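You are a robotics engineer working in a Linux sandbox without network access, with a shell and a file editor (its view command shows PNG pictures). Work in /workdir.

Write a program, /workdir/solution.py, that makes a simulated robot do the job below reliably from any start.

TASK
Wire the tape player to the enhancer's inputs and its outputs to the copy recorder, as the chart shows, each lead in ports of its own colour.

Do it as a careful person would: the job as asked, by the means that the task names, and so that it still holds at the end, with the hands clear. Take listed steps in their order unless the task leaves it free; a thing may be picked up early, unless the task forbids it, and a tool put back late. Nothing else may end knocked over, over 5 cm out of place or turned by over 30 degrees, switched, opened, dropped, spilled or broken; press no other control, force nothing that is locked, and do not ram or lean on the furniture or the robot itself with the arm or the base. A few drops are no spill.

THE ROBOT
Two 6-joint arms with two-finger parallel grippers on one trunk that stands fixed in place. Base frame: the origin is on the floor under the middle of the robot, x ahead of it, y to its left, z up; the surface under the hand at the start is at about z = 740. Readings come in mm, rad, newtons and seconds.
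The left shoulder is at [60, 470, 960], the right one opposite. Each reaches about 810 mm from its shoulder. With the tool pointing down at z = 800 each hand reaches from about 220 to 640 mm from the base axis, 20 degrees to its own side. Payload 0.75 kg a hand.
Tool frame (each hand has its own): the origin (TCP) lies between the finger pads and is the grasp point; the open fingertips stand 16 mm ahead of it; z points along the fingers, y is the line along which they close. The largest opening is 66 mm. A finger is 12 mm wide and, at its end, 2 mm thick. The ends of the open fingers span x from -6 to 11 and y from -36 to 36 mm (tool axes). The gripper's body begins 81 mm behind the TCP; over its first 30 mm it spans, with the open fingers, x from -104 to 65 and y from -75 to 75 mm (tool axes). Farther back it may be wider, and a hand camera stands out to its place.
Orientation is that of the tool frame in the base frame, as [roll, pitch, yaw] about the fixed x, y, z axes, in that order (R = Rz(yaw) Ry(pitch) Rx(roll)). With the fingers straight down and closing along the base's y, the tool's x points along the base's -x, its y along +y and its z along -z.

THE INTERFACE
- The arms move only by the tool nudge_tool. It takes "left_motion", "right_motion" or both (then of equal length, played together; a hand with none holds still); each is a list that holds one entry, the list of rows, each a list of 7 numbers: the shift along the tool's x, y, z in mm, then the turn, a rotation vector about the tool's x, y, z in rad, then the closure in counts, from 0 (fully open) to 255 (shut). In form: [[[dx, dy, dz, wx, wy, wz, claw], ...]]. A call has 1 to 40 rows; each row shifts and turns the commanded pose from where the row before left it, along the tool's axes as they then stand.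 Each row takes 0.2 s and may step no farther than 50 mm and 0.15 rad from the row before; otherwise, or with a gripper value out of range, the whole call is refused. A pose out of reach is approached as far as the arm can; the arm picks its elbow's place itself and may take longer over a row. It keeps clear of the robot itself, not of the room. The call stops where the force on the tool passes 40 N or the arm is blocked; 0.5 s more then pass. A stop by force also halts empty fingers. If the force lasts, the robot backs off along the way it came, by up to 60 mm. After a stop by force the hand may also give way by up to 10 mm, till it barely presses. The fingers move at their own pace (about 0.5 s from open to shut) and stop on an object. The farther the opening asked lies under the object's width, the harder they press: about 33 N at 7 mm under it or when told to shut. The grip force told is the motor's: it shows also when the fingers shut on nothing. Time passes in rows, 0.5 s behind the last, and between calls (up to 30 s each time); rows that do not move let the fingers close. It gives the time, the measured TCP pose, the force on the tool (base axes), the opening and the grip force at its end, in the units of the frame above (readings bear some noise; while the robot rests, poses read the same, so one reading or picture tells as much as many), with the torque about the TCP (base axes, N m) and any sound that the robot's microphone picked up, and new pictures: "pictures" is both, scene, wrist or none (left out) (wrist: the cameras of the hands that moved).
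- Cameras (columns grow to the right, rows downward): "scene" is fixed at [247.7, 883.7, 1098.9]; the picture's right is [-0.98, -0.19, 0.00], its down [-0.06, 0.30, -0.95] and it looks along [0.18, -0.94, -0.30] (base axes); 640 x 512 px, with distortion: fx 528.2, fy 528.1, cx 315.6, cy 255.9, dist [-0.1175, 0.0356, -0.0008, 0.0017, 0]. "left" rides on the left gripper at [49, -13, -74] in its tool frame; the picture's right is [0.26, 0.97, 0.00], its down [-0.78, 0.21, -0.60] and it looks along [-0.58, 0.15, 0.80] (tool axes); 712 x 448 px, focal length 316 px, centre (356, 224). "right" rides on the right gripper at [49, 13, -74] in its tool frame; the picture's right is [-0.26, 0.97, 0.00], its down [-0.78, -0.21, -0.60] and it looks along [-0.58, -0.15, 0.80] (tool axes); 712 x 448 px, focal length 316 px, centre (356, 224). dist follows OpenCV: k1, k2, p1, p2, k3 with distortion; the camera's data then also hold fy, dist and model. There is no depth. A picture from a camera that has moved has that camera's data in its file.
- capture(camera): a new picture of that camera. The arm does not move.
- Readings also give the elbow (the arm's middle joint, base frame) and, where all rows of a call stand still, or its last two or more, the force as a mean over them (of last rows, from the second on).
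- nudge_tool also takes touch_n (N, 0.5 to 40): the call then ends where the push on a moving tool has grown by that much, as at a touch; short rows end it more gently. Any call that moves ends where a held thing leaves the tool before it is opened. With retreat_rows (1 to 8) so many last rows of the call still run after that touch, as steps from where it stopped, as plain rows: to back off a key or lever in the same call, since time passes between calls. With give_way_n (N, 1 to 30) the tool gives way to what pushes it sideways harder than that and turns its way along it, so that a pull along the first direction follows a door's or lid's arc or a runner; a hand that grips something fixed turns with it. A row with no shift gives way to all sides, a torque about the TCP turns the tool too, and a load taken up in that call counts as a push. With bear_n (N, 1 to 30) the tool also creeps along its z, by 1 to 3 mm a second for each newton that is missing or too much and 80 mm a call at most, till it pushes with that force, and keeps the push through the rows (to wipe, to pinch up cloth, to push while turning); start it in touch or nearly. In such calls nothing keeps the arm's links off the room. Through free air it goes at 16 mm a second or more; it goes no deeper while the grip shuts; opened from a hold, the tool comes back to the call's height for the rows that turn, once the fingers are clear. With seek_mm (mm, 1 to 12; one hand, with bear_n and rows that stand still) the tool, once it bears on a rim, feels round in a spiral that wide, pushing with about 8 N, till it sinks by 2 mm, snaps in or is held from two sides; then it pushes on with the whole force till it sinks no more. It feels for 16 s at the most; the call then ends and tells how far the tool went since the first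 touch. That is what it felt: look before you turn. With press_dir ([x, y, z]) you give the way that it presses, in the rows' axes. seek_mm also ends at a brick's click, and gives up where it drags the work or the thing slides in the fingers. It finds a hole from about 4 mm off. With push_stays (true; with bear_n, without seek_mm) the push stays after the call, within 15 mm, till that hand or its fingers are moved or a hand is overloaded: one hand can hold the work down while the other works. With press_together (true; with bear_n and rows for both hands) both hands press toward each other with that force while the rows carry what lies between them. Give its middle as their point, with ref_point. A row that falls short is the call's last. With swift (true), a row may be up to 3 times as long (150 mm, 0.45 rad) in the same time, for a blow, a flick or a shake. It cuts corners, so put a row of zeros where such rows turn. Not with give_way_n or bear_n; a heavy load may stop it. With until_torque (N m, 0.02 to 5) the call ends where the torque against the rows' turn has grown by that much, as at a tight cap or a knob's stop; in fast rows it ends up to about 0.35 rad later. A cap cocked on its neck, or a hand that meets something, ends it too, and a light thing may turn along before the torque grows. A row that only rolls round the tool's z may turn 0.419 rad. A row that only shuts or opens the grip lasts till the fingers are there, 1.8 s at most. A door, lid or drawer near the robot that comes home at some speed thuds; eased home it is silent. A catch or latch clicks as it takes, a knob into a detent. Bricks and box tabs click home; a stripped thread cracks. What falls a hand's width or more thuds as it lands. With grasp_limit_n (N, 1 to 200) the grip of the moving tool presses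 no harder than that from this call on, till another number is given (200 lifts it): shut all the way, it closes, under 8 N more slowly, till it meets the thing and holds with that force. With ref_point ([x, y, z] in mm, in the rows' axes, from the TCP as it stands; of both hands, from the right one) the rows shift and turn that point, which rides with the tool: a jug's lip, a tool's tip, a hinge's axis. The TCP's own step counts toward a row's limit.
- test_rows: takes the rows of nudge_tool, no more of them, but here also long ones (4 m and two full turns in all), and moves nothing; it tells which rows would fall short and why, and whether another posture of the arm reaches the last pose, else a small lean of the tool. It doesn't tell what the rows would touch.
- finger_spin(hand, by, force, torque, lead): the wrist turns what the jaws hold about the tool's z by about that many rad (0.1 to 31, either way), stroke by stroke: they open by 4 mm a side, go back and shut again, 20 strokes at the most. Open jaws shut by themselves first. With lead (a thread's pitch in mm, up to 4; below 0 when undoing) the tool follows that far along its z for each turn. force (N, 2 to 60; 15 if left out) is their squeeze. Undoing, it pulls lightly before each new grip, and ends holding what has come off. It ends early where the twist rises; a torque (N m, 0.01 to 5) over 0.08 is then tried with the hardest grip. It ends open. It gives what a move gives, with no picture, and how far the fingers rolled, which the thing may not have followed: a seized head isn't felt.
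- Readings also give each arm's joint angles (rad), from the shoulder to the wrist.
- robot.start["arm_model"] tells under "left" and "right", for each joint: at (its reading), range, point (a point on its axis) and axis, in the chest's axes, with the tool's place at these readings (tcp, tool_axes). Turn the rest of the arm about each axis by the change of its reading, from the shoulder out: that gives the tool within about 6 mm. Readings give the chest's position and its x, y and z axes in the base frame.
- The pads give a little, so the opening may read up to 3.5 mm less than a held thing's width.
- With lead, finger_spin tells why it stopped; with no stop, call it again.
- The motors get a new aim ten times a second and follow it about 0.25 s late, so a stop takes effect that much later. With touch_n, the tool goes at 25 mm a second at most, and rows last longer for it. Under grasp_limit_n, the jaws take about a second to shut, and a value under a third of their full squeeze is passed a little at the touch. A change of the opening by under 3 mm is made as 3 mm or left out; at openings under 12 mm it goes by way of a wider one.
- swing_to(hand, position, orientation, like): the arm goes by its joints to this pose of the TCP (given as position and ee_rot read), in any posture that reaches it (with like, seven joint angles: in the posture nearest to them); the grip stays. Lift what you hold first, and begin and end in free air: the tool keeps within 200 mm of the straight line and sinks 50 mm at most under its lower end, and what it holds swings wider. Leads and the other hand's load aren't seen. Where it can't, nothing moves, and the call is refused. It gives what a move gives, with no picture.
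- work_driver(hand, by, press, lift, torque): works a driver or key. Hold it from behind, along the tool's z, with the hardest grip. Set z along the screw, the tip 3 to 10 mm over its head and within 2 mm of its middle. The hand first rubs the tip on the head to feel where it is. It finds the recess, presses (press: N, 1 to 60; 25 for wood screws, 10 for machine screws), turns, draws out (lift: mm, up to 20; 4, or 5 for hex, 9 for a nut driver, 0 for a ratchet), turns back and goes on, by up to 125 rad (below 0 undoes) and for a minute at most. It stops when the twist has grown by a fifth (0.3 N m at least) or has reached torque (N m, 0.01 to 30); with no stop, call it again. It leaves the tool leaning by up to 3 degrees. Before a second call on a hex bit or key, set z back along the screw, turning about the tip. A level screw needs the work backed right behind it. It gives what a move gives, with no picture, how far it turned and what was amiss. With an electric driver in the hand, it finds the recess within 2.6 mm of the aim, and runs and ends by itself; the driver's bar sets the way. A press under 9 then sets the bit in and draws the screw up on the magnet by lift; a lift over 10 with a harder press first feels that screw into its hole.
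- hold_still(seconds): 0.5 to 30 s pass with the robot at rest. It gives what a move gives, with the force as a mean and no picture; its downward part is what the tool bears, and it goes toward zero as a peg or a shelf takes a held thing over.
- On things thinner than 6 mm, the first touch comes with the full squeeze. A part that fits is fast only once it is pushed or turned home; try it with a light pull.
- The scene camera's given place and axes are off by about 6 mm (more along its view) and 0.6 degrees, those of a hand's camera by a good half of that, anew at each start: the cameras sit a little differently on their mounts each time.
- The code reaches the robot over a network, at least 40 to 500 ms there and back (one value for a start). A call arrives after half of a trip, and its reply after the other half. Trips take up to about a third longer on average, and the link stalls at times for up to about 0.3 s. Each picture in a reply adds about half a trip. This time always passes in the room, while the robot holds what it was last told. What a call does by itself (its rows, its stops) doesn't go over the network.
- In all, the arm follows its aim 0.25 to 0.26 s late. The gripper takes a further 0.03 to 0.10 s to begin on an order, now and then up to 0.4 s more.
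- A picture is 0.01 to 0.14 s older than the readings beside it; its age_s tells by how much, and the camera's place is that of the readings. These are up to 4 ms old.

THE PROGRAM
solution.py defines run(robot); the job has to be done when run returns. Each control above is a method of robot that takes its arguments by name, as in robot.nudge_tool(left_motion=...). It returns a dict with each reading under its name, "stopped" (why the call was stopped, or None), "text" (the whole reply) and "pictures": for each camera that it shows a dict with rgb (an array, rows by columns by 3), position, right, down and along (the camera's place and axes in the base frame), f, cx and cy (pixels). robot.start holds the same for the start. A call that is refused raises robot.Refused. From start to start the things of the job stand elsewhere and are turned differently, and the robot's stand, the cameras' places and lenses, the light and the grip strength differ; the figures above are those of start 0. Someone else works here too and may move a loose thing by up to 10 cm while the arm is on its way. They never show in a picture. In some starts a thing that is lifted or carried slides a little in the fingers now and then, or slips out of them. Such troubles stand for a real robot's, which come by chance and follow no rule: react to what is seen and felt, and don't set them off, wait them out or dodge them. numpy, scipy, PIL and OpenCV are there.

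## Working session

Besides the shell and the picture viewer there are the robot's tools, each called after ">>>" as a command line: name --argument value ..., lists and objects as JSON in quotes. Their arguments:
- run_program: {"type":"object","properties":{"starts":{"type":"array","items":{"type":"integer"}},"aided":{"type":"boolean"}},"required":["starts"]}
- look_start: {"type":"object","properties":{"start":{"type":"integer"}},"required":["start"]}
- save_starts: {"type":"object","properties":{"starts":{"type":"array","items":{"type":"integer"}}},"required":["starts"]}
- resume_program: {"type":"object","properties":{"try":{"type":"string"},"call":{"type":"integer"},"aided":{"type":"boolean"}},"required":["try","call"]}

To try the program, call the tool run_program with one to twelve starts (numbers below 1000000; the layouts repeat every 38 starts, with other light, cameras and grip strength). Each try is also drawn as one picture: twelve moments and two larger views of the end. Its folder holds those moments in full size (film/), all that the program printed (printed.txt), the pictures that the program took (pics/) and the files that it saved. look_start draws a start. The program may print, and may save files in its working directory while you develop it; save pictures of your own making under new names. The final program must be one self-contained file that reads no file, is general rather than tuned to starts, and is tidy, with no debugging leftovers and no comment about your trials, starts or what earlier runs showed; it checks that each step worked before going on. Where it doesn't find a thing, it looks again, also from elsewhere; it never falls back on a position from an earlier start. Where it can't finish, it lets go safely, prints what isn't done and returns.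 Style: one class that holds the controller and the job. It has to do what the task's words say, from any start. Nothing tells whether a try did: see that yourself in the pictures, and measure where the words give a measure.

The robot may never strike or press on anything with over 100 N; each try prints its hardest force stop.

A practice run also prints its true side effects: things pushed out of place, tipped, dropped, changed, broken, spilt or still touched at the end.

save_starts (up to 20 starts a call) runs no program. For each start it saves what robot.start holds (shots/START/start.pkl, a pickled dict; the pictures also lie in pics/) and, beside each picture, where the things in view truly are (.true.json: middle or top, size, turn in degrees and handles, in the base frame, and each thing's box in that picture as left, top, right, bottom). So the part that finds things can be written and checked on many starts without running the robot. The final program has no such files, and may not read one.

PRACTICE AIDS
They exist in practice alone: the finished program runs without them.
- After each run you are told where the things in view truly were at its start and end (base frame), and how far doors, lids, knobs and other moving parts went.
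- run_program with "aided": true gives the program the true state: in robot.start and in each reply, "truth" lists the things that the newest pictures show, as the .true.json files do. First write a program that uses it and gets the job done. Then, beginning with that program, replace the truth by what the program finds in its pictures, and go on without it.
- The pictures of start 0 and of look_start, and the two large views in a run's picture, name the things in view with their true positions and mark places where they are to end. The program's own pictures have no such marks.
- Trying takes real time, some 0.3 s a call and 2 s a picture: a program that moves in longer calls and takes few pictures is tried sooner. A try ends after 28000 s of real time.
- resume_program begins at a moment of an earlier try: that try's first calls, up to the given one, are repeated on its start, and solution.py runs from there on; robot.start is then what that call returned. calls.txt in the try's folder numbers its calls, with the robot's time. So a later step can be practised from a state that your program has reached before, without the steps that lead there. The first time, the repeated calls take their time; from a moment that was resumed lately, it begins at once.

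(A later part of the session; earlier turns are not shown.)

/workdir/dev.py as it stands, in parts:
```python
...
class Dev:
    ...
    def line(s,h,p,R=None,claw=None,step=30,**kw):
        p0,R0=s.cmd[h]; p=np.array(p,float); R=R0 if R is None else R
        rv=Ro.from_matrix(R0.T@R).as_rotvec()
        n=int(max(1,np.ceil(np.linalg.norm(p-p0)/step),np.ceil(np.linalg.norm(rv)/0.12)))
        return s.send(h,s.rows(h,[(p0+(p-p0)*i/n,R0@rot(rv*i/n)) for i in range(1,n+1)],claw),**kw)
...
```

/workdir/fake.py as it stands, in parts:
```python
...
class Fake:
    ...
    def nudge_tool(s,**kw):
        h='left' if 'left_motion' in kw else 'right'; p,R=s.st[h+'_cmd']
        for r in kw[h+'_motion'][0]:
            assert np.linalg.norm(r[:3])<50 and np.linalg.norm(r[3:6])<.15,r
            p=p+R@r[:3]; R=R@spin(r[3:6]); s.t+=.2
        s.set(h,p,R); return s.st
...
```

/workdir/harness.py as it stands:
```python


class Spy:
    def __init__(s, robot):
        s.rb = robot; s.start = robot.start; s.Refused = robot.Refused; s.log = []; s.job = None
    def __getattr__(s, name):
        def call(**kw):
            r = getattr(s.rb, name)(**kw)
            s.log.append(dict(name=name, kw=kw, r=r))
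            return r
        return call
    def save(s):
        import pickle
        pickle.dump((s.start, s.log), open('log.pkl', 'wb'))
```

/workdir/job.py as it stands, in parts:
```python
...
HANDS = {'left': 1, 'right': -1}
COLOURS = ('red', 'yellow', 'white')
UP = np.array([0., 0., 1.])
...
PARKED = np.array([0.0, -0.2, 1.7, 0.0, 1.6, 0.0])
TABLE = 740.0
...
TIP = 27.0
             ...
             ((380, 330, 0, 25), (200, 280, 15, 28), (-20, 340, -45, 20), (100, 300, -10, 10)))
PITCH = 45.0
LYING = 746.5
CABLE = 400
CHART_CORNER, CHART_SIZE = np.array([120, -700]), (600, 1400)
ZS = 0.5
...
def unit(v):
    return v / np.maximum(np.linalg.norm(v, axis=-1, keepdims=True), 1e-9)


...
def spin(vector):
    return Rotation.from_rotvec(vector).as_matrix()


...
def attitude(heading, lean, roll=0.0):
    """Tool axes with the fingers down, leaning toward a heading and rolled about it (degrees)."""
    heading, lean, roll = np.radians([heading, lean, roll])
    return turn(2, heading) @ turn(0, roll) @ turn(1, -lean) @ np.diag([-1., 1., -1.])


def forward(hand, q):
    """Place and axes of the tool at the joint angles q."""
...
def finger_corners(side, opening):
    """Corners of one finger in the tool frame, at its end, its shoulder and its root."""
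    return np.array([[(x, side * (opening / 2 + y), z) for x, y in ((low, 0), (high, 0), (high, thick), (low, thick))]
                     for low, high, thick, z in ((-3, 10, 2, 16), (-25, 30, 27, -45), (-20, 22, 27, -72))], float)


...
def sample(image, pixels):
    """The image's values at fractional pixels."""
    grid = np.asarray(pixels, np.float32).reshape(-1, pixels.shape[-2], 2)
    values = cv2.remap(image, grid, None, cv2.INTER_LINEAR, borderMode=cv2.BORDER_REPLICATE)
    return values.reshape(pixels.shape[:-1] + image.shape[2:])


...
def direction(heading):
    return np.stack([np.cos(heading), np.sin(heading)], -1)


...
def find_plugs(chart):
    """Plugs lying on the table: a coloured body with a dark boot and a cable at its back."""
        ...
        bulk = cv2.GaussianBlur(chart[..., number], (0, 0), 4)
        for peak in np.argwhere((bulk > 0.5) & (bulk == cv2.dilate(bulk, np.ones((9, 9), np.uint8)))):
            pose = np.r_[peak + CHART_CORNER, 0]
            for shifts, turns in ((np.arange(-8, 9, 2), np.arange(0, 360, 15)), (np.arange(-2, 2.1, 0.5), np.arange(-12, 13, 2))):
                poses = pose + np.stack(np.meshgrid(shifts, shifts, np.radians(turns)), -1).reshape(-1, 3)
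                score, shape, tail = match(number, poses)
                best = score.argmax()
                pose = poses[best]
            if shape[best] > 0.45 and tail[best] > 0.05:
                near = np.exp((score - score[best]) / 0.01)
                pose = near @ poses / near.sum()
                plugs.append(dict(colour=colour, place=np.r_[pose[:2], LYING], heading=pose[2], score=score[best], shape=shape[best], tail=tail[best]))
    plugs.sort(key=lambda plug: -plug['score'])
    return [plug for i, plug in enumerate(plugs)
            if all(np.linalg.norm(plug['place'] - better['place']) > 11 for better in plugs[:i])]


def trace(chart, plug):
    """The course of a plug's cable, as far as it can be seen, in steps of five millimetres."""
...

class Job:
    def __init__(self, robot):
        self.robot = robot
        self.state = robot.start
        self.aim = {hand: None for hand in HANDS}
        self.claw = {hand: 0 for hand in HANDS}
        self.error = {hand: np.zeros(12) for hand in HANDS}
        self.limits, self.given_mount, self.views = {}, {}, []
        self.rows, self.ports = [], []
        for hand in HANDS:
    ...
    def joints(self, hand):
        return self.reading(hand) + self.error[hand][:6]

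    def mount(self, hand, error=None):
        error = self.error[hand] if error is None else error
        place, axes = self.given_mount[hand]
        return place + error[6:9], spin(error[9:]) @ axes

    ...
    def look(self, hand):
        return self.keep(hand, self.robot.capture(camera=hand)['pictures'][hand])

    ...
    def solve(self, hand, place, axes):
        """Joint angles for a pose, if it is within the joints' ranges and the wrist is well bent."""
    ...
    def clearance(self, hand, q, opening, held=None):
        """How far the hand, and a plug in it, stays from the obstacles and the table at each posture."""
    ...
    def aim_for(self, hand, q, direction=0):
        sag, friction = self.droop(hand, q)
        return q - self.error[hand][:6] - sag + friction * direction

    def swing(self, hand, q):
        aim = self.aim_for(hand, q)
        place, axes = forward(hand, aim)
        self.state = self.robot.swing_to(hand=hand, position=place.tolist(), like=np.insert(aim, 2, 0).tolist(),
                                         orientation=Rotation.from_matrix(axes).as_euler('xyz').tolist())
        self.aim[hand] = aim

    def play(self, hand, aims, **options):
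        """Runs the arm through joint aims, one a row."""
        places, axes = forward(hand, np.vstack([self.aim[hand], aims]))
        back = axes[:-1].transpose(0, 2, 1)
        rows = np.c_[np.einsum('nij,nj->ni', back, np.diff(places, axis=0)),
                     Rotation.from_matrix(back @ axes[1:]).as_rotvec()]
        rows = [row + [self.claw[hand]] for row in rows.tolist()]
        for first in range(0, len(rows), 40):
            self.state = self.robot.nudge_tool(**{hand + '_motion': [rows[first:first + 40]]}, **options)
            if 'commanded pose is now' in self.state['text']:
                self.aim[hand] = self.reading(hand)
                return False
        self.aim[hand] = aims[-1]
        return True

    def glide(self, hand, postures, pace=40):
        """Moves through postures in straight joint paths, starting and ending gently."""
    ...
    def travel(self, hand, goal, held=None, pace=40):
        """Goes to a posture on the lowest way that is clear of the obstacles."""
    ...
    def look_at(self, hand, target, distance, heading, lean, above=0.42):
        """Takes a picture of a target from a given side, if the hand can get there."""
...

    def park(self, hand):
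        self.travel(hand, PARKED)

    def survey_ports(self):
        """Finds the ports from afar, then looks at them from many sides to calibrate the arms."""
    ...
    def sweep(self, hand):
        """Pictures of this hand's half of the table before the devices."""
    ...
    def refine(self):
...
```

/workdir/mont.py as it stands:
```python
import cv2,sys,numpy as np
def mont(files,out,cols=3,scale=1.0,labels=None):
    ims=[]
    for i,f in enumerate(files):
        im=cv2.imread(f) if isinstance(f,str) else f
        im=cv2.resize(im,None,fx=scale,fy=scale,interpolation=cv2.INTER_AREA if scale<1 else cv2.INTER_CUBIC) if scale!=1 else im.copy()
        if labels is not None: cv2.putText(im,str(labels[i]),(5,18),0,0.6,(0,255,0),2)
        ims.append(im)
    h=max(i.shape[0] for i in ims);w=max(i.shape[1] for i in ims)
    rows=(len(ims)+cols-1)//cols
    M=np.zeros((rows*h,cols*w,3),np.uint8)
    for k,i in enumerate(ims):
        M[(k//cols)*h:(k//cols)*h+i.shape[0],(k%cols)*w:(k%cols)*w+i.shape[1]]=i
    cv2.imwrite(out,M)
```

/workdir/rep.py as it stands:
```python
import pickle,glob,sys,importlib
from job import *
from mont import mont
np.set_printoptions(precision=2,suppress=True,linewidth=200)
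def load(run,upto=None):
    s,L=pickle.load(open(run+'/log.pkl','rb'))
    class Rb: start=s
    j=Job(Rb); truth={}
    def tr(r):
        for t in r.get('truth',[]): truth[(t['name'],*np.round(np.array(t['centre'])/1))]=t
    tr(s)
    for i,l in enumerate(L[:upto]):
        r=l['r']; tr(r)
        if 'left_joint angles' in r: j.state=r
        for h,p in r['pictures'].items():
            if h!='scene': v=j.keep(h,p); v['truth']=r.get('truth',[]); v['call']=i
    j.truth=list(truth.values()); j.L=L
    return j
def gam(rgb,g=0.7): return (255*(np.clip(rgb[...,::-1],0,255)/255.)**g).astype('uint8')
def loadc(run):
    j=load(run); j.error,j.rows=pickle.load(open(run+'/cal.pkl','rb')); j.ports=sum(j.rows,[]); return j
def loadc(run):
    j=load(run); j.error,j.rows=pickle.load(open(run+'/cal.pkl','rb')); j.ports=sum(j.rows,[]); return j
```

View /workdir/v/a.png

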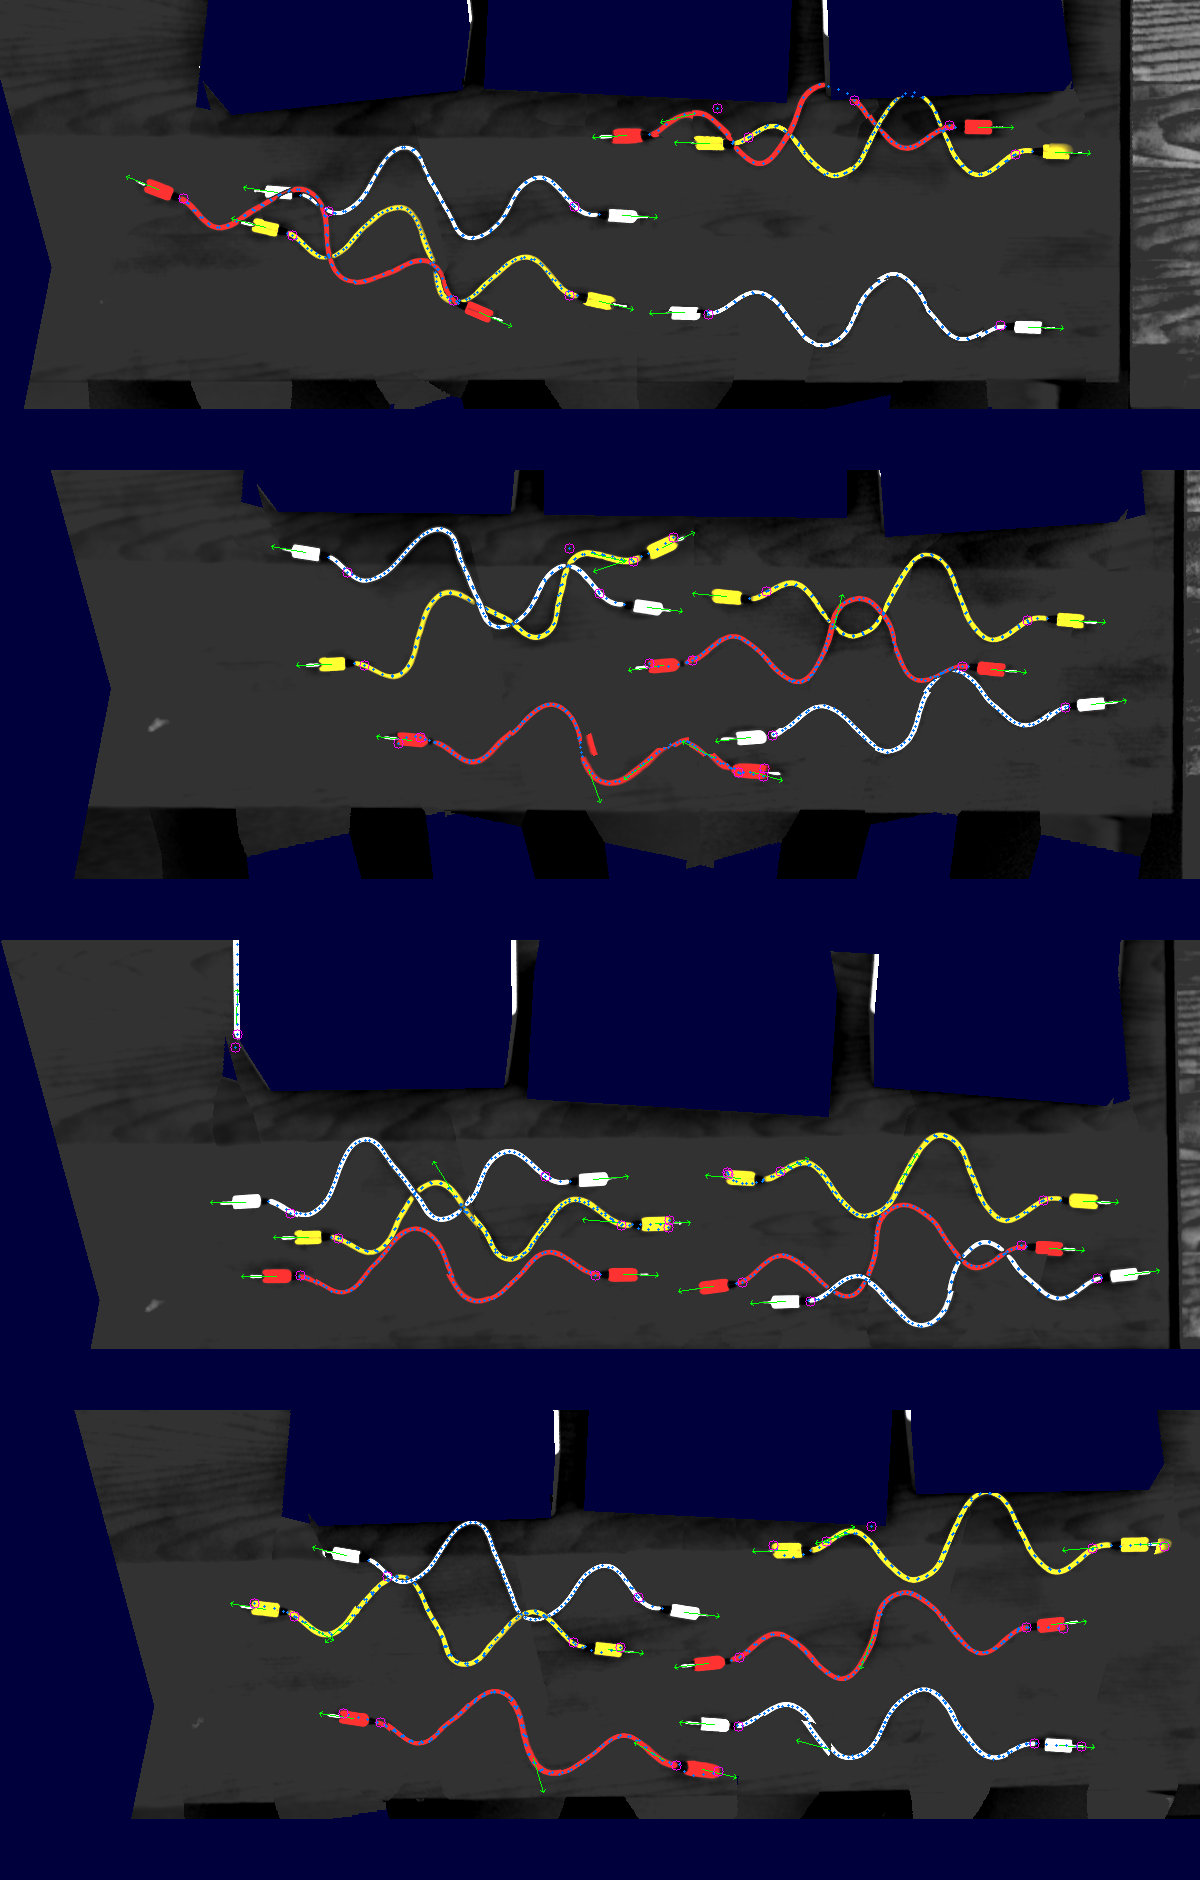

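```bash
cd /workdir && python - <<'E'
s=open('job.py').read()
s=s.replace("if shape[best] > 0.45 and tail[best] > 0.05:","if shape[best] > 0.65 and score[best] > 0.85:")
s=s.replace("""class Job:
""",'''def plug_outline(middles, axes):
    """Points on the visible outline of a plug's body and the outward directions there, in a camera's frame."""
    toward = np.sum(middles * axes, 1, keepdims=True) * axes - middles
    graze = np.arccos(np.minimum(6.5 / np.linalg.norm(toward, axis=1, keepdims=True), 1))
    toward = unit(toward)
    aside = np.cross(axes, toward)
    ones, fan, rim = np.ones(9), np.linspace(-0.85, 0.85, 13), np.linspace(0.1, 0.9, 6)
    angles = np.c_[graze * ones, -graze * ones, graze * fan, graze + rim, -graze - rim, 0 * graze + 1.9 * fan]
    along = np.r_[np.tile(np.linspace(-11, 11, 9), 2), [12.7] * 13, [-12.7] * 12, [-13] * 13]
    radii = np.r_[[6.5] * 18, [6.4] * 25, [3.7] * 13]
    outward = np.cos(angles)[..., None] * toward[:, None] + np.sin(angles)[..., None] * aside[:, None]
    points = middles[:, None] + along[:, None] * axes[:, None] + radii[:, None] * outward
    tangents = np.cross(axes[:, None], outward)
    tangents[:, :18] = axes[:, None]
    normals = unit(np.cross(points, tangents)[..., :2])
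    ways = (outward * points[..., 2:] - points * outward[..., 2:])[..., :2] * np.sign(radii - 5)[:, None]
    return points[..., :2] / points[..., 2:], normals * np.sign(np.sum(normals * ways, 2, keepdims=True))


def fit_plug(view, colour, middle, axis, moves, tilts):
    """Fits a plug's outline to a picture, shifting and tilting a guess by multiples of the given vectors."""
    r, g, b = np.moveaxis(view['rgb'].astype(np.float32), 2, 0)
    tint = np.sqrt(np.maximum({'red': r - 1.45 * g, 'yellow': g - 1.5 * b, 'white': b}[colour], 0) + 10)
    random = np.random.default_rng(0)
    mean, spread = np.zeros(len(moves) + len(tilts)), np.eye(len(moves) + len(tilts))
    for width in (5, 4, 3, 2.5, 2, 1.5, 1.2, 1, 1, 1):
        image = cv2.GaussianBlur(tint, (0, 0), 0.6 * width)
        x = random.multivariate_normal(mean, spread, 900)
        outline, normals = plug_outline(middle + x[:, :len(moves)] @ moves, unit(axis + x[:, len(moves):] @ tilts))
        pixels = outline * view['focal'] + view['centre']
        contrast = np.tanh((sample(image, pixels - width * normals) - sample(image, pixels + width * normals)) / 2.5).mean(1)
        best = np.argsort(0.004 * (x ** 2).sum(1) - contrast)[:70]
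        mean, spread = x[best].mean(0), 1.8 * np.cov(x[best].T)
    return middle + mean[:len(moves)] @ moves, unit(axis + mean[len(moves):] @ tilts), contrast[best].mean()


class Job:
''')
s=s.replace("PITCH = 45.0\n","PITCH = 45.0\nOPEN, AJAR, SHUT = 0, 145, 255\nBACKLASH = np.radians([0.9, 2.6, 1.9, 1.2, 1.0, 1.2])\n")
s+='''
    def settle(self, hand, goal, before, tolerance, point, axis):
        """Comes to a posture again and again from one side, correcting the aim till a point of the tool is in line."""
        way = np.where(goal > before, 1, -1)
        back = -way * np.maximum(np.abs(goal - before), BACKLASH)
        lead = self.aim_for(hand, goal, way) - goal
        for trial in range(9):
            q = goal if trial else (goal + before) / 2
            if not self.play(hand, q + lead + np.outer([1, 1, 0.5, 0], back)):
                return False
            places, axes = forward(hand, [q, self.joints(hand)])
            miss = np.subtract(*(places + axes @ point))
            log('   settle', miss)
            if trial and np.linalg.norm(np.cross(miss, axis)) < tolerance * (1 + trial / 8) and abs(miss @ axis) < 3:
                return True
            lead += (q - self.joints(hand)) * (1 if trial < 2 else 0.6)
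        return True

    def set_claw(self, hand, claw):
        self.claw[hand] = claw
        self.state = self.robot.nudge_tool(**{hand + '_motion': [[[0] * 6 + [claw]] * 2]})
        return self.state[hand + '_grip_width']

    def withdraw(self, hand, *shifts):
        """Moves off by shifts in the base frame from wherever a push left the command, then aims anew."""
        axes = forward(hand, self.joints(hand))[1]
        rows = [(shift @ axes / 4).tolist() + [0, 0, 0, self.claw[hand]] for shift in shifts for _ in range(4)]
        self.state = self.robot.nudge_tool(**{hand + '_motion': [rows]})
        self.swing(hand, self.joints(hand))

    def grasp_pose(self, plug, lean, roll):
        """The pose in which the fingertips touch the table on both sides of a plug, and how it then sits in them."""
        axes = attitude(np.degrees(plug['heading']), lean, roll)
        tips = np.vstack([finger_corners(side, 29)[0] for side in (-1, 1)])
        depth = (plug['place'][2] - TABLE + (tips @ axes[2]).min() - 2.5 * axes[2, 0]) / axes[2, 2]
        held = dict(colour=plug['colour'], middle=np.array([2.5, 0, depth]), axis=np.r_[direction(plug['heading']), 0] @ axes)
        return plug['place'] - axes @ held['middle'], axes, held

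    def seat_pose(self, held, port, swivel, gap):
        """The pose that holds a plug in line with a port, its tip a gap before it."""
        def frame(axis, side):
            normal = unit(np.cross(axis, side))
            return np.array([axis, np.cross(normal, axis), normal]).T

        side = spin(np.radians(swivel) * port['axis']) @ [0, -1 if port['axis'][2] else 1, 0]
        axes = frame(port['axis'], side) @ frame(held['axis'], [0, 1, 0]).T
        return port['place'] - (gap + TIP) * port['axis'] - axes @ held['middle'], axes

    def ease(self, hand, poses, opening):
        """Rates poses by the room about the hand and the bend of the joints; None if one cannot be taken."""
        postures = [self.solve(hand, *pose) for pose in poses]
        if any(q is None for q in postures):
            return None
        postures = np.array(postures)
        room = self.clearance(hand, postures, opening).min()
        if room < 2:
            return None
        return min(room, 12) / 4 + 6 * min(postures[:, 4].min(), 0.8) + 4 * min(postures[:, 2].min(), 0.8), postures[0]

    def plan_seating(self, hand, held, port, start):
        """The best swivel of the hand about a port's axis, with its rating."""
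        plans = []
        for swivel in range(-70, 71, 10) if port['axis'][2] else range(-30, 31, 10):
            rated = self.ease(hand, [self.seat_pose(held, port, swivel, gap) for gap in (-14, 35)], 20)
            if rated:
                plans.append((rated[0] - abs(swivel) / 25 - 0.3 * np.abs(rated[1] - start).max(), swivel))
        return max(plans, default=None)

    def plan_grasp(self, hand, plug, port):
        """The best lean and roll for taking a plug to a port, with their rating."""
        plans = []
        for lean in (30, 35, 40, 45) if port['axis'][2] else (22, 28, 34, 40):
            for roll in (0, -8, 8, -16, 16, -24, 24):
                place, axes, held = self.grasp_pose(plug, lean, roll)
                rated = self.ease(hand, [(place + rise * UP, axes) for rise in (0, 60)], 29)
                seating = rated and self.plan_seating(hand, held, port, rated[1])
                if seating:
                    plans.append((rated[0] + seating[0] - abs(roll) / 10, lean, roll))
                    if rated[0] > 10.9:
                        break
        return max(plans, default=None)

    def inspect(self, hand, held):
        """Measures in a picture how the plug sits in the fingers; None if it is not there."""
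        view = self.look(hand)
        offset, turned = self.mount(hand)
        across = np.cross(held['axis'], [0, 1, 0])
        middle, axis, contrast = fit_plug(
            view, held['colour'], (held['middle'] - offset) @ turned, held['axis'] @ turned,
            np.array([3 * held['axis'], 2 * across, [0, 1.5, 0]]) @ turned, np.array([0.14 * across, [0, 0.03, 0]]) @ turned)
        log('  inspect', len(self.views), offset + turned @ middle, np.degrees(np.arcsin(turned @ axis))[1:], round(float(contrast), 2), self.state[hand + '_grip_width'])
        if contrast < 0.25 or self.state[hand + '_grip_width'] < 7:
            return None
        return dict(held, middle=offset + turned @ middle, axis=turned @ axis)

    def pick(self, hand, plug, lean, roll):
        """Takes a plug from the table and tells how it sits in the fingers."""
        self.claw[hand] = AJAR
        place, axes, held = self.grasp_pose(plug, lean, roll)
        self.travel(hand, self.solve(hand, place + 60 * UP, axes))
        near = [other for other in find_plugs(self.chart([self.look(hand)])) if other['colour'] == plug['colour']
                and np.linalg.norm(other['place'] - plug['place']) < 20 and np.cos(other['heading'] - plug['heading']) > 0.8]
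        log(' near', len(self.views), near)
        if not near:
            return None
        place, axes, held = self.grasp_pose(near[0], lean, roll)
        low, over, high, top = postures = [self.solve(hand, place + rise * UP, axes) for rise in (-3, 18, 38, 60)]
        if any(q is None for q in postures) or not self.settle(hand, over, high, 1.2, held['middle'], UP):
            return None
        drop = (low - over) * (forward(hand, self.joints(hand))[0][2] - place[2] + 3) / 21
        self.play(hand, self.aim[hand] + np.outer([0.4, 0.7, 0.9, 1], drop))
        log('  down', forward(hand, self.joints(hand))[0] - place, self.state[hand + '_contact_force'])
        width = self.set_claw(hand, SHUT)
        log('  width', width)
        if not 8.5 < width < 14:
            self.set_claw(hand, AJAR)
        self.glide(hand, [top], 20)
        return self.inspect(hand, held) if self.claw[hand] == SHUT else None

    def insert(self, hand, held, port):
        """Carries the plug to its port and pushes it home."""
        plan = self.plan_seating(hand, held, port, self.joints(hand))
        log(' seating', plan)
        if plan is None:
            return False

        def posture(gap):
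            return self.solve(hand, *self.seat_pose(held, port, plan[1], gap))

        self.travel(hand, posture(35), held, 25)
        for attempt in range(3):
            held = self.inspect(hand, held)
            if held is None:
                return False
            self.refine()
            for _ in range(3):
                tip = held['middle'] + TIP * held['axis']
                self.settle(hand, posture(8), posture(28), 0.8, tip, port['axis'])
                held = self.inspect(hand, held)
                if held is None:
                    return False
                if np.linalg.norm(np.cross(held['middle'] + TIP * held['axis'] - tip, held['axis'])) < 1.2:
                    break
            self.state = self.robot.nudge_tool(**{hand + '_motion': [[[0] * 6 + [SHUT]] * 5]}, bear_n=20, seek_mm=4,
                                               press_dir=held['axis'].tolist())
            place, axes = forward(hand, self.joints(hand))
            log('  seek', place + axes @ tip - port['place'], self.state['stopped'], extra(self.state))
            if 'snap' in self.state['text']:
                self.set_claw(hand, AJAR)
                self.withdraw(hand, -70 * axes[:, 2])
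                port['filled'] = True
                return True
            self.withdraw(hand, -35 * port['axis'])
        return False

    def loose_plugs(self, hand):
        """The plugs lying on the table whose leads belong to this hand's side."""
        chart = self.chart([view for view in self.sweep(hand) if view])
        divide = (self.rows[1][2]['place'][1] + self.rows[2][0]['place'][1]) / 2
        plugs = find_plugs(chart)
        for plug in plugs:
            cable = plug['cable'] = trace(chart, plug)
            onward = unit(cable[-1] - plug['place'][:2])
            middle = cable[36] if len(cable) > 36 else cable[-1] + 3.5 * (36 - len(cable)) * onward
            plug['side'] = HANDS[hand] * (middle[1] - divide)
        log('plugs', len(self.views), [(p['colour'], p['place'][:2].round().tolist(), round(np.degrees(p['heading'])), len(p['cable']), round(p['side'])) for p in plugs])
        return [plug for plug in plugs if plug['side'] > -40]

    def wire(self, hand, deck, enhancer):
        for _ in range(12):
            ports = [port for port in deck if not port['filled']] or [port for port in enhancer if not port['filled']][:1]
            if not ports:
                return
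            plugs = self.loose_plugs(hand)
            plans = []
            for port in ports:
                own = [plug for plug in plugs if plug['colour'] == port['colour']]
                if own:
                    plug = max(own, key=lambda plug: plug['side'] if port['axis'][2] else HANDS[hand] * plug['place'][1])
                    plan = self.plan_grasp(hand, plug, port)
                    log('plan', port['colour'], port['place'], plug['place'], plan)
                    if plan:
                        plans.append((plan, plug, port))
            if not plans:
                return
            (_, lean, roll), plug, port = max(plans, key=lambda plan: plan[0])
            held = self.pick(hand, plug, lean, roll)
            if held and not self.insert(hand, held, port):
                return

    def run(self):
        if self.survey_ports():
            log('surveyed', len(self.views), [p['place'] for p in self.ports])
            self.wire('left', self.rows[0], self.rows[1])
            self.park('left')
            self.wire('right', self.rows[3], self.rows[2][::-1])
            self.park('right')
        log('filled', [port['filled'] for port in self.ports])


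def log(*a):
    print(*a)


def extra(r):
    return [l for l in r['text'].split('\\n') if not l.startswith(('t:', 'left', 'right', 'chest', 'stops'))]
'''
open('job.py','w').write(s)
E
cat > exp.py <<'E'

def run(robot):
    import sys,pickle,copy
    sys.stdout=open('out.txt','w',buffering=1)
    np.set_printoptions(precision=1,suppress=True,linewidth=200,legacy='1.25')
    spy=Spy(robot); j=Job(spy)
    global log
    log=lambda *a: print(len(spy.log),*a)
    try:
        j.run()
    except Exception:
        import traceback; traceback.print_exc(file=sys.stdout)
    finally:
        spy.save()
        pickle.dump((j.error,[[{k:v for k,v in p.items() if k!='seen'} for p in r] for r in j.rows]),open('cal.pkl','wb'))
E
cat job.py harness.py exp.py > solution.py
python - <<'E'
from rep import *
import time
for run in sorted(glob.glob('runs/014*')):
    j=loadc(run); V=[v for h in HANDS for v in [v for v in j.views if v['hand']==h][-3:]]
    j.sweep=lambda h:V
    for h,deck,enh in (('left',0,1),('right',3,2)):
        import job; job.log=lambda *a:0
        P=j.loose_plugs(h)
        for c in COLOURS:
            own=sorted([p for p in P if p['colour']==c],key=lambda p:-HANDS[h]*p['place'][1])
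            for p,r in zip(own,(deck,enh)):
                port=[q for q in j.rows[r] if q['colour']==c][0]; t=time.time(); pl=j.plan_grasp(h,p,port)
                sw=pl and j.plan_seating(h,j.grasp_pose(p,*pl[1:])[2],port,PARKED)[1]
                print(run[-2:],h[0],c[0],r,p['place'][:2].round(),round(p['side']),pl and np.round(pl,1),sw,end=' | ')
        print(round(time.time()-t,1))
E
```

```text
45 l r 0 [400. 441.] 312 [19.8 40.   0. ] 20 | 45 l r 1 [277. 120.] 310 [20.2 45.   0. ] 0 | 45 l y 0 [362. 334.] 213 [19.5 40.   0. ] 20 | 45 l y 1 [288.  -0.] 201 [ 19.7  45.  -16. ] 0 | 45 l w 0 [397. 322.] 209 [19.8 40.   0. ] 20 | 45 l w 1 [374. -23.] 175 [ 19.4  45.  -16. ] -10 | 0.2
45 r r 3 [ 462. -379.] 184 [15.5 22.  16. ] -20 | 45 r r 2 [454. -27.] 152 [ 15.8  30.  -16. ] 0 | 45 r y 3 [ 437. -456.] 266 [16.3 22.  16. ] -30 | 45 r y 2 [ 446. -110.] 233 [ 17.1  45.  -16. ] 10 | 45 r w 3 [ 262. -429.] 228 [18.3 40.  -8. ] -30 | 45 r w 2 [277. -85.] 214 [18.5 45.  16. ] 20 | 0.4
47 l r 0 [319. 188.] 119 [19.7 28.   0. ] 10 | 47 l r 1 [ 288. -150.] 114 [15. 35.  8.] 30 | 47 l y 0 [395. 268.] 217 [19.4 28.   0. ] 20 | 47 l y 1 [512. -63.] 176 [17.3 35.   8. ] 10 | 47 l w 0 [507. 294.] 234 [ 18.4  40.  -24. ] 20 | 47 l w 1 [452. -48.] 207 [20.3 40.   0. ] 0 | 0.1
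47 r r 3 [ 390. -392.] 146 [19. 22.  0.] -30 | 47 r r 2 [394. -64.] 130 [19.3 45.   8. ] 20 | 47 r y 3 [ 439. -471.] 227 [18.5 22.   0. ] -30 | 47 r y 2 [ 463. -127.] 193 [19.1 30.   8. ] 10 | 47 r w 3 [ 355. -492.] 230 [18. 40.  0.] 30 | 47 r w 2 [ 322. -151.] 219 [18.9 45.   8. ] 20 | 0.3
51 l r 0 [253. 323.] 239 [19.2 40.  16. ] 10 | 51 l r 1 [255. -24.] 226 [ 18.7  35.  -24. ] 0 | 51 l y 0 [292. 291.] 218 [19.6 40.   0. ] 20 | 51 l y 1 [306. -56.] 189 [ 18.8  40.  -24. ] 0 | 51 l w 0 [327. 354.] 287 [19.7 40.   0. ] 20 | 51 l w 1 [350.   6.] 246 [18.4 45.  -8. ] 0 | 0.2
51 r r 3 [ 281. -450.] 201 [19.3 40.   0. ] -30 | 51 r r 2 [ 243. -114.] 193 [18.9 45.  16. ] 10 | 51 r y 3 [ 328. -484.] 255 [19.4 40.   0. ] -30 | 51 r y 2 [ 351. -141.] 223 [18.1 30.   8. ] 0 | 51 r w 3 [ 254. -525.] 278 [ 18.  34. -16.] -30 | 51 r w 2 [ 228. -186.] 270 [18.2 30.  24. ] 0 | 0.1
54 l r 0 [281. 246.] 215 [20.1 40.   0. ] 10 | 54 l r 1 [ 230. -103.] 208 [ 16.3  40.  -16. ] 30 | 54 l y 0 [390. 334.] 311 [19.8 40.   0. ] 20 | 54 l y 1 [350.  -9.] 291 [ 19.  40. -16.] 10 | 54 l w 0 [444. 253.] 240 [ 17.7  22.  -16. ] 10 | 54 l w 1 [387. -85.] 215 [20.1 30.   0. ] 0 | 0.1
54 r r 3 [ 375. -452.] 148 [18.7 40.   0. ] -30 | 54 r r 2 [ 336. -109.] 135 [18.9 45.   8. ] 20 | 54 r y 3 [ 455. -535.] 243 [14.7 22.  16. ] -30 | 54 r y 2 [ 449. -188.] 213 None None | 54 r w 3 [ 254. -460.] 160 [17.7 40.  -8. ] 30 | 54 r w 2 [ 275. -115.] 143 [17.9 45.  16. ] 30 | 0.3
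```

>>> run_program --starts '[51]' --aided true

```text
start 51: the program ran to its end; ended at 133 s after 70 calls; force stops 0; side effects: dub left1 lead a is still touched; picture: runs/015_start51/film.png
truly, at the start (base frame, mm): red lead middle [267.0, 151.0, 742.0]; red plug middle [261.0, 324.0, 746.0], turned 166.0 degrees; red plug middle [259.0, -24.0, 746.0], turned 168.0 degrees; yellow lead middle [313.0, 121.0, 743.0]; yellow plug middle [300.0, 292.0, 746.0], turned 138.0 degrees; yellow plug middle [309.0, -56.0, 746.0], turned 171.0 degrees; white lead middle [355.0, 182.0, 743.0]; white plug middle [336.0, 353.0, 746.0], turned 160.0 degrees; white plug middle [354.0, 6.0, 746.0], turned 175.0 degrees; white lead middle [245.0, -355.0, 743.0]; white plug middle [229.0, -183.0, 747.0], turned -7.0 degrees; white plug middle [253.0, -526.0, 746.0], turned 16.0 degrees; red lead middle [276.0, -281.0, 743.0]; red plug middle [245.0, -111.0, 746.0], turned 17.0 degrees; red plug middle [281.0, -451.0, 747.0], turned -15.0 degrees; yellow lead middle [347.0, -315.0, 742.0]
truly, at the end (base frame, mm): red lead middle [267.0, 151.0, 742.0]; red plug middle [261.0, 324.0, 746.0], turned 166.0 degrees; red plug middle [259.0, -24.0, 746.0], turned 168.0 degrees; yellow lead middle [310.0, 118.0, 743.0]; yellow plug middle [300.0, 292.0, 746.0], turned 174.0 degrees; yellow plug middle [309.0, -56.0, 746.0], turned 170.0 degrees; white lead middle [351.0, 152.0, 753.0]; white plug middle [381.0, 208.0, 789.0], turned 82.0 degrees; white plug middle [354.0, 6.0, 747.0], turned 167.0 degrees; white lead middle [245.0, -355.0, 743.0]; white plug middle [229.0, -183.0, 747.0], turned -7.0 degrees; red lead middle [276.0, -281.0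, 743.0]; red plug middle [245.0, -111.0, 746.0], turned 17.0 degrees; yellow lead middle [347.0, -315.0, 742.0]; tape player middle [558.0, 210.0, 792.0], turned -90.0 degrees; picture enhancer middle [492.0, -84.0, 770.0], turned -94.0 degrees
```

```bash
cd /workdir && cat runs/015_start51/out.txt
```

```text
53 surveyed 26 [array([441.6, 256.2, 790. ]), array([442. , 211.3, 790. ]), array([442.6, 166.5, 790.1]), array([466.5,  39.3, 789.8]), array([463.8,  -5.8, 789.7]), array([461.1, -50.8, 789.8]), array([ 457.4, -110.8,  790. ]), array([ 454.7, -155.7,  790. ]), array([ 451.8, -200.6,  790.4]), array([ 437.4, -346.2,  790.2]), array([ 433.5, -390.8,  790.2]), array([ 429.5, -435.3,  790.1])]
59 plugs 29 [('white', [349.0, 7.0], 274, 81, 246), ('yellow', [305.0, -55.0], 272, 81, 190), ('red', [255.0, -23.0], 269, 80, 227), ('white', [328.0, 353.0], 91, 81, 288), ('red', [254.0, 323.0], 90, 79, 239), ('yellow', [293.0, 291.0], 91, 81, 216), ('red', [279.0, -457.0], 271, 81, -203), ('white', [226.0, -189.0], 94, 80, -265), ('red', [242.0, -115.0], 103, 81, -189), ('yellow', [326.0, -492.0], 270, 81, -261), ('yellow', [350.0, -144.0], 90, 81, -218), ('white', [252.0, -534.0], 275, 81, -282)]
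59 plan yellow [441.6 256.2 790. ] [292.8 290.5 746.5] (19.5513120628409, 40, 0)
59 plan white [442.  211.3 790. ] [328.4 352.8 746.5] (19.76406195858472, 40, 0)
59 plan red [442.6 166.5 790.1] [254.  322.6 746.5] (19.231694494294956, 40, 16)
61  near 30 [{'colour': 'white', 'place': array([328.3, 358.5, 746.5]), 'heading': 1.585409967114221, 'score': 1.0327529, 'shape': 0.9791667, 'tail': 0.1786207}]
62    settle [-0.5  3.2  2.3]
63    settle [-1.2  0.3 -0.8]
64   down [ 2.1 -0.8  0.1] [-6.6, 2.2, 10.9]
65   width 11.6
67   inspect 31 [ 2.8  0.5 14.8] [ 0.1 43. ] 0.59 11.6
67  seating (8.94507982153316, 20)
69   inspect 32 [-3.6  0.2 19.7] [ 5.6 58. ] 0.57 11.6
Traceback (most recent call last):
  File "solution.py", line 886, in run
    j.run()
    ~~~~~^^
  File "solution.py", line 850, in run
    self.wire('left', self.rows[0], self.rows[1])
    ~~~~~~~~~^^^^^^^^^^^^^^^^^^^^^^^^^^^^^^^^^^^^
  File "solution.py", line 844, in wire
    if held and not self.insert(hand, held, port):
                    ~~~~~~~~~~~^^^^^^^^^^^^^^^^^^
  File "solution.py", line 794, in insert
    self.settle(hand, posture(8), posture(28), 0.8, tip, port['axis'])
    ~~~~~~~~~~~^^^^^^^^^^^^^^^^^^^^^^^^^^^^^^^^^^^^^^^^^^^^^^^^^^^^^^^
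  File "solution.py", line 665, in settle
    if not self.play(hand, q + lead + np.outer([1, 1, 0.5, 0], back)):
           ~~~~~~~~~^^^^^^^^^^^^^^^^^^^^^^^^^^^^^^^^^^^^^^^^^^^^^^^^^
  File "solution.py", line 396, in play
    self.state = self.robot.nudge_tool(**{hand + '_motion': [rows[first:first + 40]]}, **options)
                 ~~~~~~~~~~~~~~~~~~~~~^^^^^^^^^^^^^^^^^^^^^^^^^^^^^^^^^^^^^^^^^^^^^^^^^^^^^^^^^^^
  File "solution.py", line 870, in call
    r = getattr(s.rb, name)(**kw)
Refused: row 1 steps farther than a row can; nothing moved
```

```bash
cd /workdir && cat > ih.py <<'E'
from rep import *
import re
def overlay(j,v,mid,ax,W=70,sc=3):
    off,T=j.mount(v['hand']); m=(mid-off)@T; a=ax@T
    o,n=plug_outline(m[None],a[None]); u=o[0]*v['focal']+v['centre']
    c=np.clip((m[:2]/m[2]*v['focal']+v['centre']-W).astype(int),0,None)
    im=cv2.resize(gam(v['rgb'])[c[1]:c[1]+2*W,c[0]:c[0]+2*W],None,fx=sc,fy=sc,interpolation=cv2.INTER_CUBIC)
    for p in u: cv2.circle(im,tuple(((p-c+.5)*sc).astype(int)),1,(0,255,0),-1)
    t=m+TIP*a; cv2.circle(im,tuple(((t[:2]/t[2]*v['focal']+v['centre']-c+.5)*sc).astype(int)),3,(255,255,0),1)
    return im
def fits(run):
    out=[]
    for l in open(run+'/out.txt'):
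        m=re.search(r'inspect (\d+) \[(.*?)\] \[(.*?)\] (\S+)',l)
        if m:
            y,p=np.sin(np.radians(np.array(m[3].split(),float)))
            out.append((int(m[1])-1,np.array(m[2].split(),float),np.array([-np.sqrt(1-y*y-p*p),y,p]),m[4]))
    return out
if __name__=='__main__':
    j=loadc(sys.argv[1]); F=fits(sys.argv[1])[slice(*map(int,sys.argv[2:4]))] if len(sys.argv)>2 else fits(sys.argv[1])
    mont([overlay(j,j.views[i],m,a,60,2.5) for i,m,a,c in F],'v/a.png',6,labels=[f'{i} {c}' for i,m,a,c in F])
E
python - <<'E'
from ih import *
r='runs/015_start51'; j=loadc(r)
mont([gam(j.views[i]['rgb']) for i in (29,30,31)]+[overlay(j,j.views[i],m,a) for i,m,a,c in fits(r)],'v/a.png',3,0.9)
E
```

```text
(no output)
```

View /workdir/v/a.png

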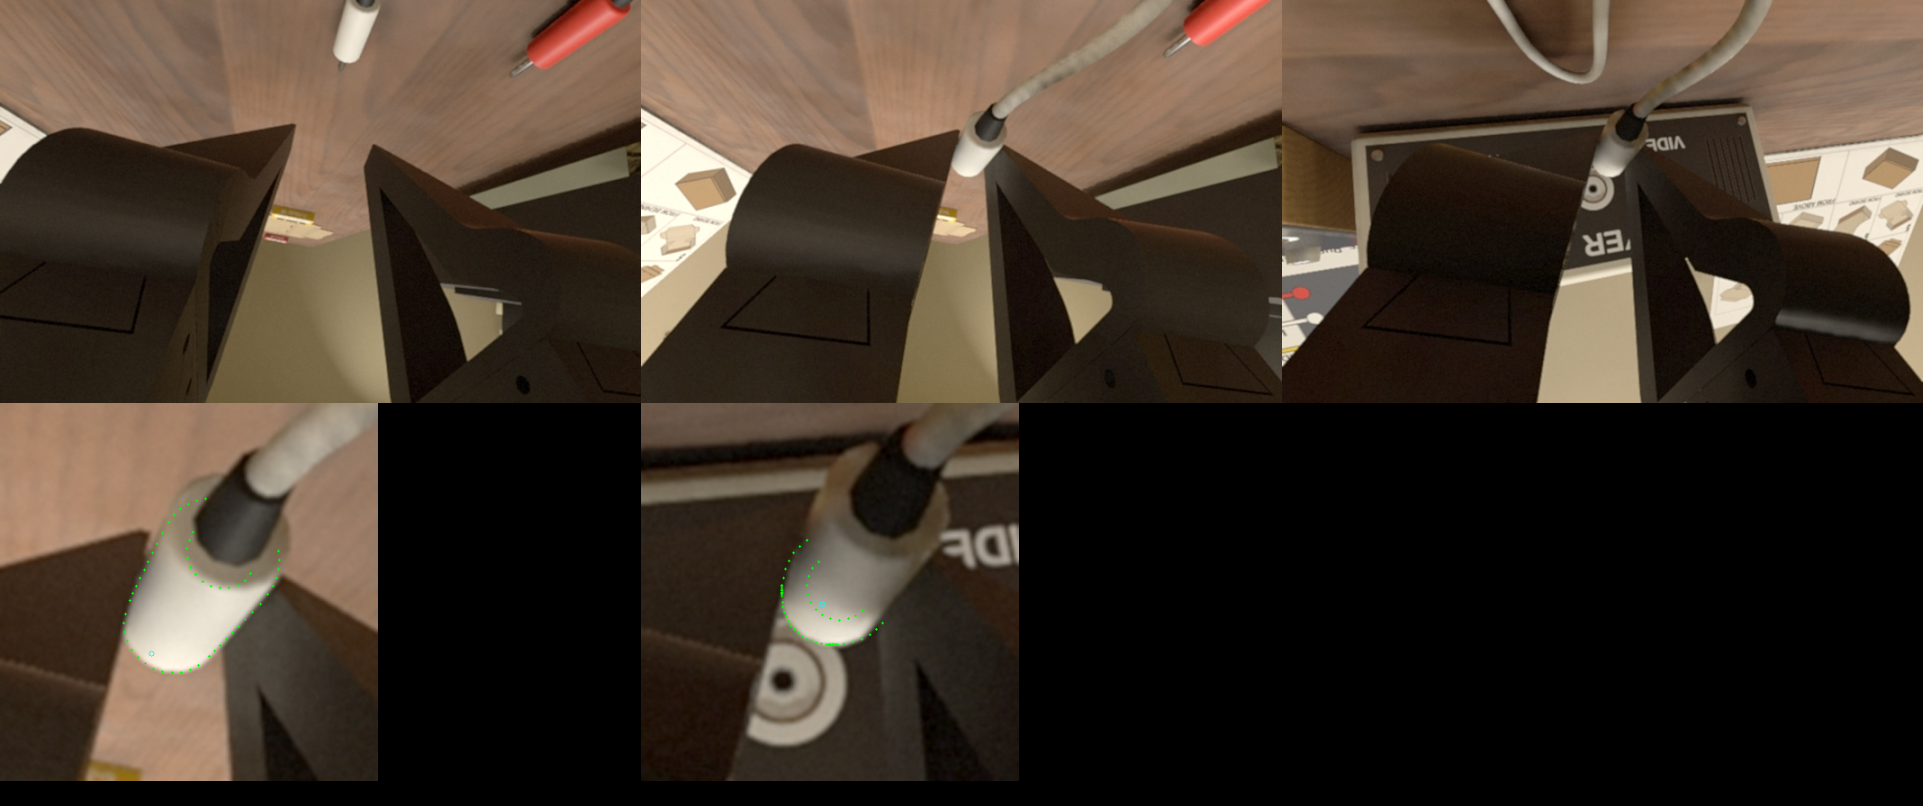

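```bash
cd /workdir && python - <<'E'
s=open('job.py').read()
a=s.index("def plug_outline"); b=s.index("class Job:")
s=s[:a]+'''def plug_outline(middles, axes):
    """Pieces of a plug's outline as a camera sees them: their middles, their normals away from the colour, their lengths."""
    toward = np.sum(middles * axes, 1, keepdims=True) * axes - middles
    graze = np.arccos(np.minimum(6.5 / np.linalg.norm(toward, axis=1, keepdims=True), 1))
    toward = unit(toward)
    aside = np.cross(axes, toward)
    places, steps = [], []
    for count, along, radius, angle in (
            (8, (-12, 12), (6.5, 6.5), (graze, graze)), (8, (12, -12), (6.5, 6.5), (-graze, -graze)),
            (10, (12.8, 12.8), (6.4, 6.4), (graze, -graze)), (5, (-12.8, -12.8), (6.4, 6.4), (2.5, graze)),
            (5, (-12.8, -12.8), (6.4, 6.4), (-graze, -2.5)), (10, (-13, -13), (BOOT[0], BOOT[0]), (-1.7, 1.7)),
            (2, (-13, -17), (BOOT[0], BOOT[0] - 0.4), (1.7, 1.7)), (2, (-17, -13), (BOOT[0] - 0.4, BOOT[0]), (-1.7, -1.7)),
            (5, (BOOT[1], BOOT[1]), (BOOT[2], BOOT[2]), (1.5, -1.5))):
        part = np.linspace(0, 1, count + 1)
        along, radius, angle = ((first + part * (last - first))[..., None] for first, last in (along, radius, angle))
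        points = (middles[:, None] + along * axes[:, None]
                  + radius * (np.cos(angle) * toward[:, None] + np.sin(angle) * aside[:, None]))
        points = points[..., :2] / points[..., 2:]
        places.append((points[:, 1:] + points[:, :-1]) / 2)
        steps.append(np.diff(points, axis=1))
    steps = np.hstack(steps)
    return np.hstack(places), unit(steps[..., ::-1] * [-1, 1]), np.linalg.norm(steps, axis=2)


def fit_plug(view, colour, middle, axis, moves, tilts):
    """Fits a plug's outline to a picture, shifting and tilting a guess by multiples of the given vectors."""
    r, g, b = np.moveaxis(view['rgb'].astype(np.float32), 2, 0)
    tint = np.maximum({'red': r - 1.45 * g, 'yellow': g - 1.5 * b, 'white': b}[colour], 0)
    layers = np.sqrt(np.dstack([r, g, b, tint]) + 10)
    random = np.random.default_rng(0)
    mean, spread = np.zeros(len(moves) + len(tilts)), np.eye(len(moves) + len(tilts))
    for width in (3, 2.5, 2, 2, 1.5, 1.5, 1, 1, 1, 1):
        image = cv2.GaussianBlur(layers, (0, 0), 0.6 * width)
        x = random.multivariate_normal(mean, spread, 4000 if width > 2 else 800)
        outline, normals, lengths = plug_outline(middle + x[:, :len(moves)] @ moves, unit(axis + x[:, len(moves):] @ tilts))
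        pixels = outline * view['focal'] + view['centre']
        step = sample(image, pixels - width * normals) - sample(image, pixels + width * normals)
        edges = np.tanh(step[..., 3] / 1.5) + np.tanh(np.linalg.norm(step[..., :3], axis=2) / 2)
        contrast = (edges * lengths).sum(1) / (lengths.sum(1) + 0.3) / 1.5
        best = np.argsort(0.004 * (x ** 2).sum(1) - contrast)[:60]
        mean, spread = x[best].mean(0), 1.8 * np.cov(x[best].T)
    return middle + mean[:len(moves)] @ moves, unit(axis + mean[len(moves):] @ tilts), contrast[best].mean()


'''+s[b:]
s=s.replace("PITCH = 45.0\n","PITCH = 45.0\nBOOT = [3.9, -22, 2.0]\n")
s=s.replace('''        places, axes = forward(hand, np.vstack([self.aim[hand], aims]))
        back = axes[:-1].transpose(0, 2, 1)
        rows = np.c_[np.einsum('nij,nj->ni', back, np.diff(places, axis=0)),
                     Rotation.from_matrix(back @ axes[1:]).as_rotvec()]
''','''        aims = np.vstack([self.aim[hand], aims])
        while True:
            places, axes = forward(hand, aims)
            back = axes[:-1].transpose(0, 2, 1)
            rows = np.c_[np.einsum('nij,nj->ni', back, np.diff(places, axis=0)),
                         Rotation.from_matrix(back @ axes[1:]).as_rotvec()]
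            long = np.flatnonzero((np.linalg.norm(rows[:, :3], axis=1) > 48) | (np.linalg.norm(rows[:, 3:], axis=1) > 0.148))
            if not long.size:
                break
            aims = np.insert(aims, long + 1, (aims[long] + aims[long + 1]) / 2, axis=0)
''')
s=s.replace('''        self.claw[hand] = AJAR
        place, axes, held = self.grasp_pose(plug, lean, roll)
        self.travel(hand, self.solve(hand, place + 60 * UP, axes))
        near = [other for other in find_plugs(self.chart([self.look(hand)])) if other['colour'] == plug['colour']
''','''        view = self.look_down(hand, plug['place'], np.degrees(plug['heading']))
        near = [other for other in find_plugs(self.chart([view])) if other['colour'] == plug['colour']
''')
s=s.replace('''        if any(q is None for q in postures) or not self.settle(hand, over, high, 1.2, held['middle'], UP):
            return None
''','''        if any(q is None for q in postures):
            return None
        self.claw[hand] = AJAR
        self.travel(hand, top)
        if not self.settle(hand, over, high, 1.2, held['middle'], UP):
            return None
''')
s=s.replace('''    def park(self, hand):''','''    def look_down(self, hand, target, heading):
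        """Takes a picture of a place on the table from as straight above as the hand can."""
        for swerve in (0, -30, 30, -60, 60, -90, 90, -135, 135, 180):
            for distance, lean in ((190, 0), (190, 15), (240, 0), (240, -15), (240, 25)):
                view = self.look_at(hand, target, distance, heading + swerve, lean, 0.36)
                if view:
                    return view
        return self.look(hand)

    def park(self, hand):''')
open('job.py','w').write(s)
s=open('ih.py').read()
s=s.replace("o,n=plug_outline(m[None],a[None]); u=o[0]*v['focal']+v['centre']","o,n,_=plug_outline(m[None],a[None]); u=o[0]*v['focal']+v['centre']")
s=s.replace("for p in u: cv2.circle(im,tuple(((p-c+.5)*sc).astype(int)),1,(0,255,0),-1)","for p,d in zip(u,n[0]): cv2.circle(im,tuple(((p-c+.5)*sc).astype(int)),1,(0,255,0),-1); NORM and cv2.line(im,tuple(((p-c+.5)*sc).astype(int)),tuple(((p+2*d-c+.5)*sc).astype(int)),(255,0,255))")
s=s.replace("import re\n","import re\nNORM=False\n")
s=s.replace("def fits(","""def refit(j,i,col,mid,ax):
    v=j.views[i]; j.look=lambda h:v; j.state=dict(j.state); j.state[v['hand']+'_grip_width']=11
    return j.inspect(v['hand'],dict(colour=col,middle=np.array(mid),axis=np.array(ax)))
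def fits(""")
open('ih.py','w').write(s)
E
python - <<'E'
import ih
from ih import *
ih.NORM=True
r='runs/015_start51'; j=loadc(r)
ims=[]
for i in (30,31):
    h=refit(j,i,'white',[2.5,0,13.8],[-.766,0,.643]); ims.append(overlay(j,j.views[i],h['middle'],h['axis'],60,5))
mont(ims,'v/a.png',3)
E
```

```text
  inspect 32 [ 4.45  0.68 13.94] [-1.11 35.9 ] 0.74 11
  inspect 32 [ 6.27 -0.06 10.73] [-0.3  37.23] 0.77 11
```

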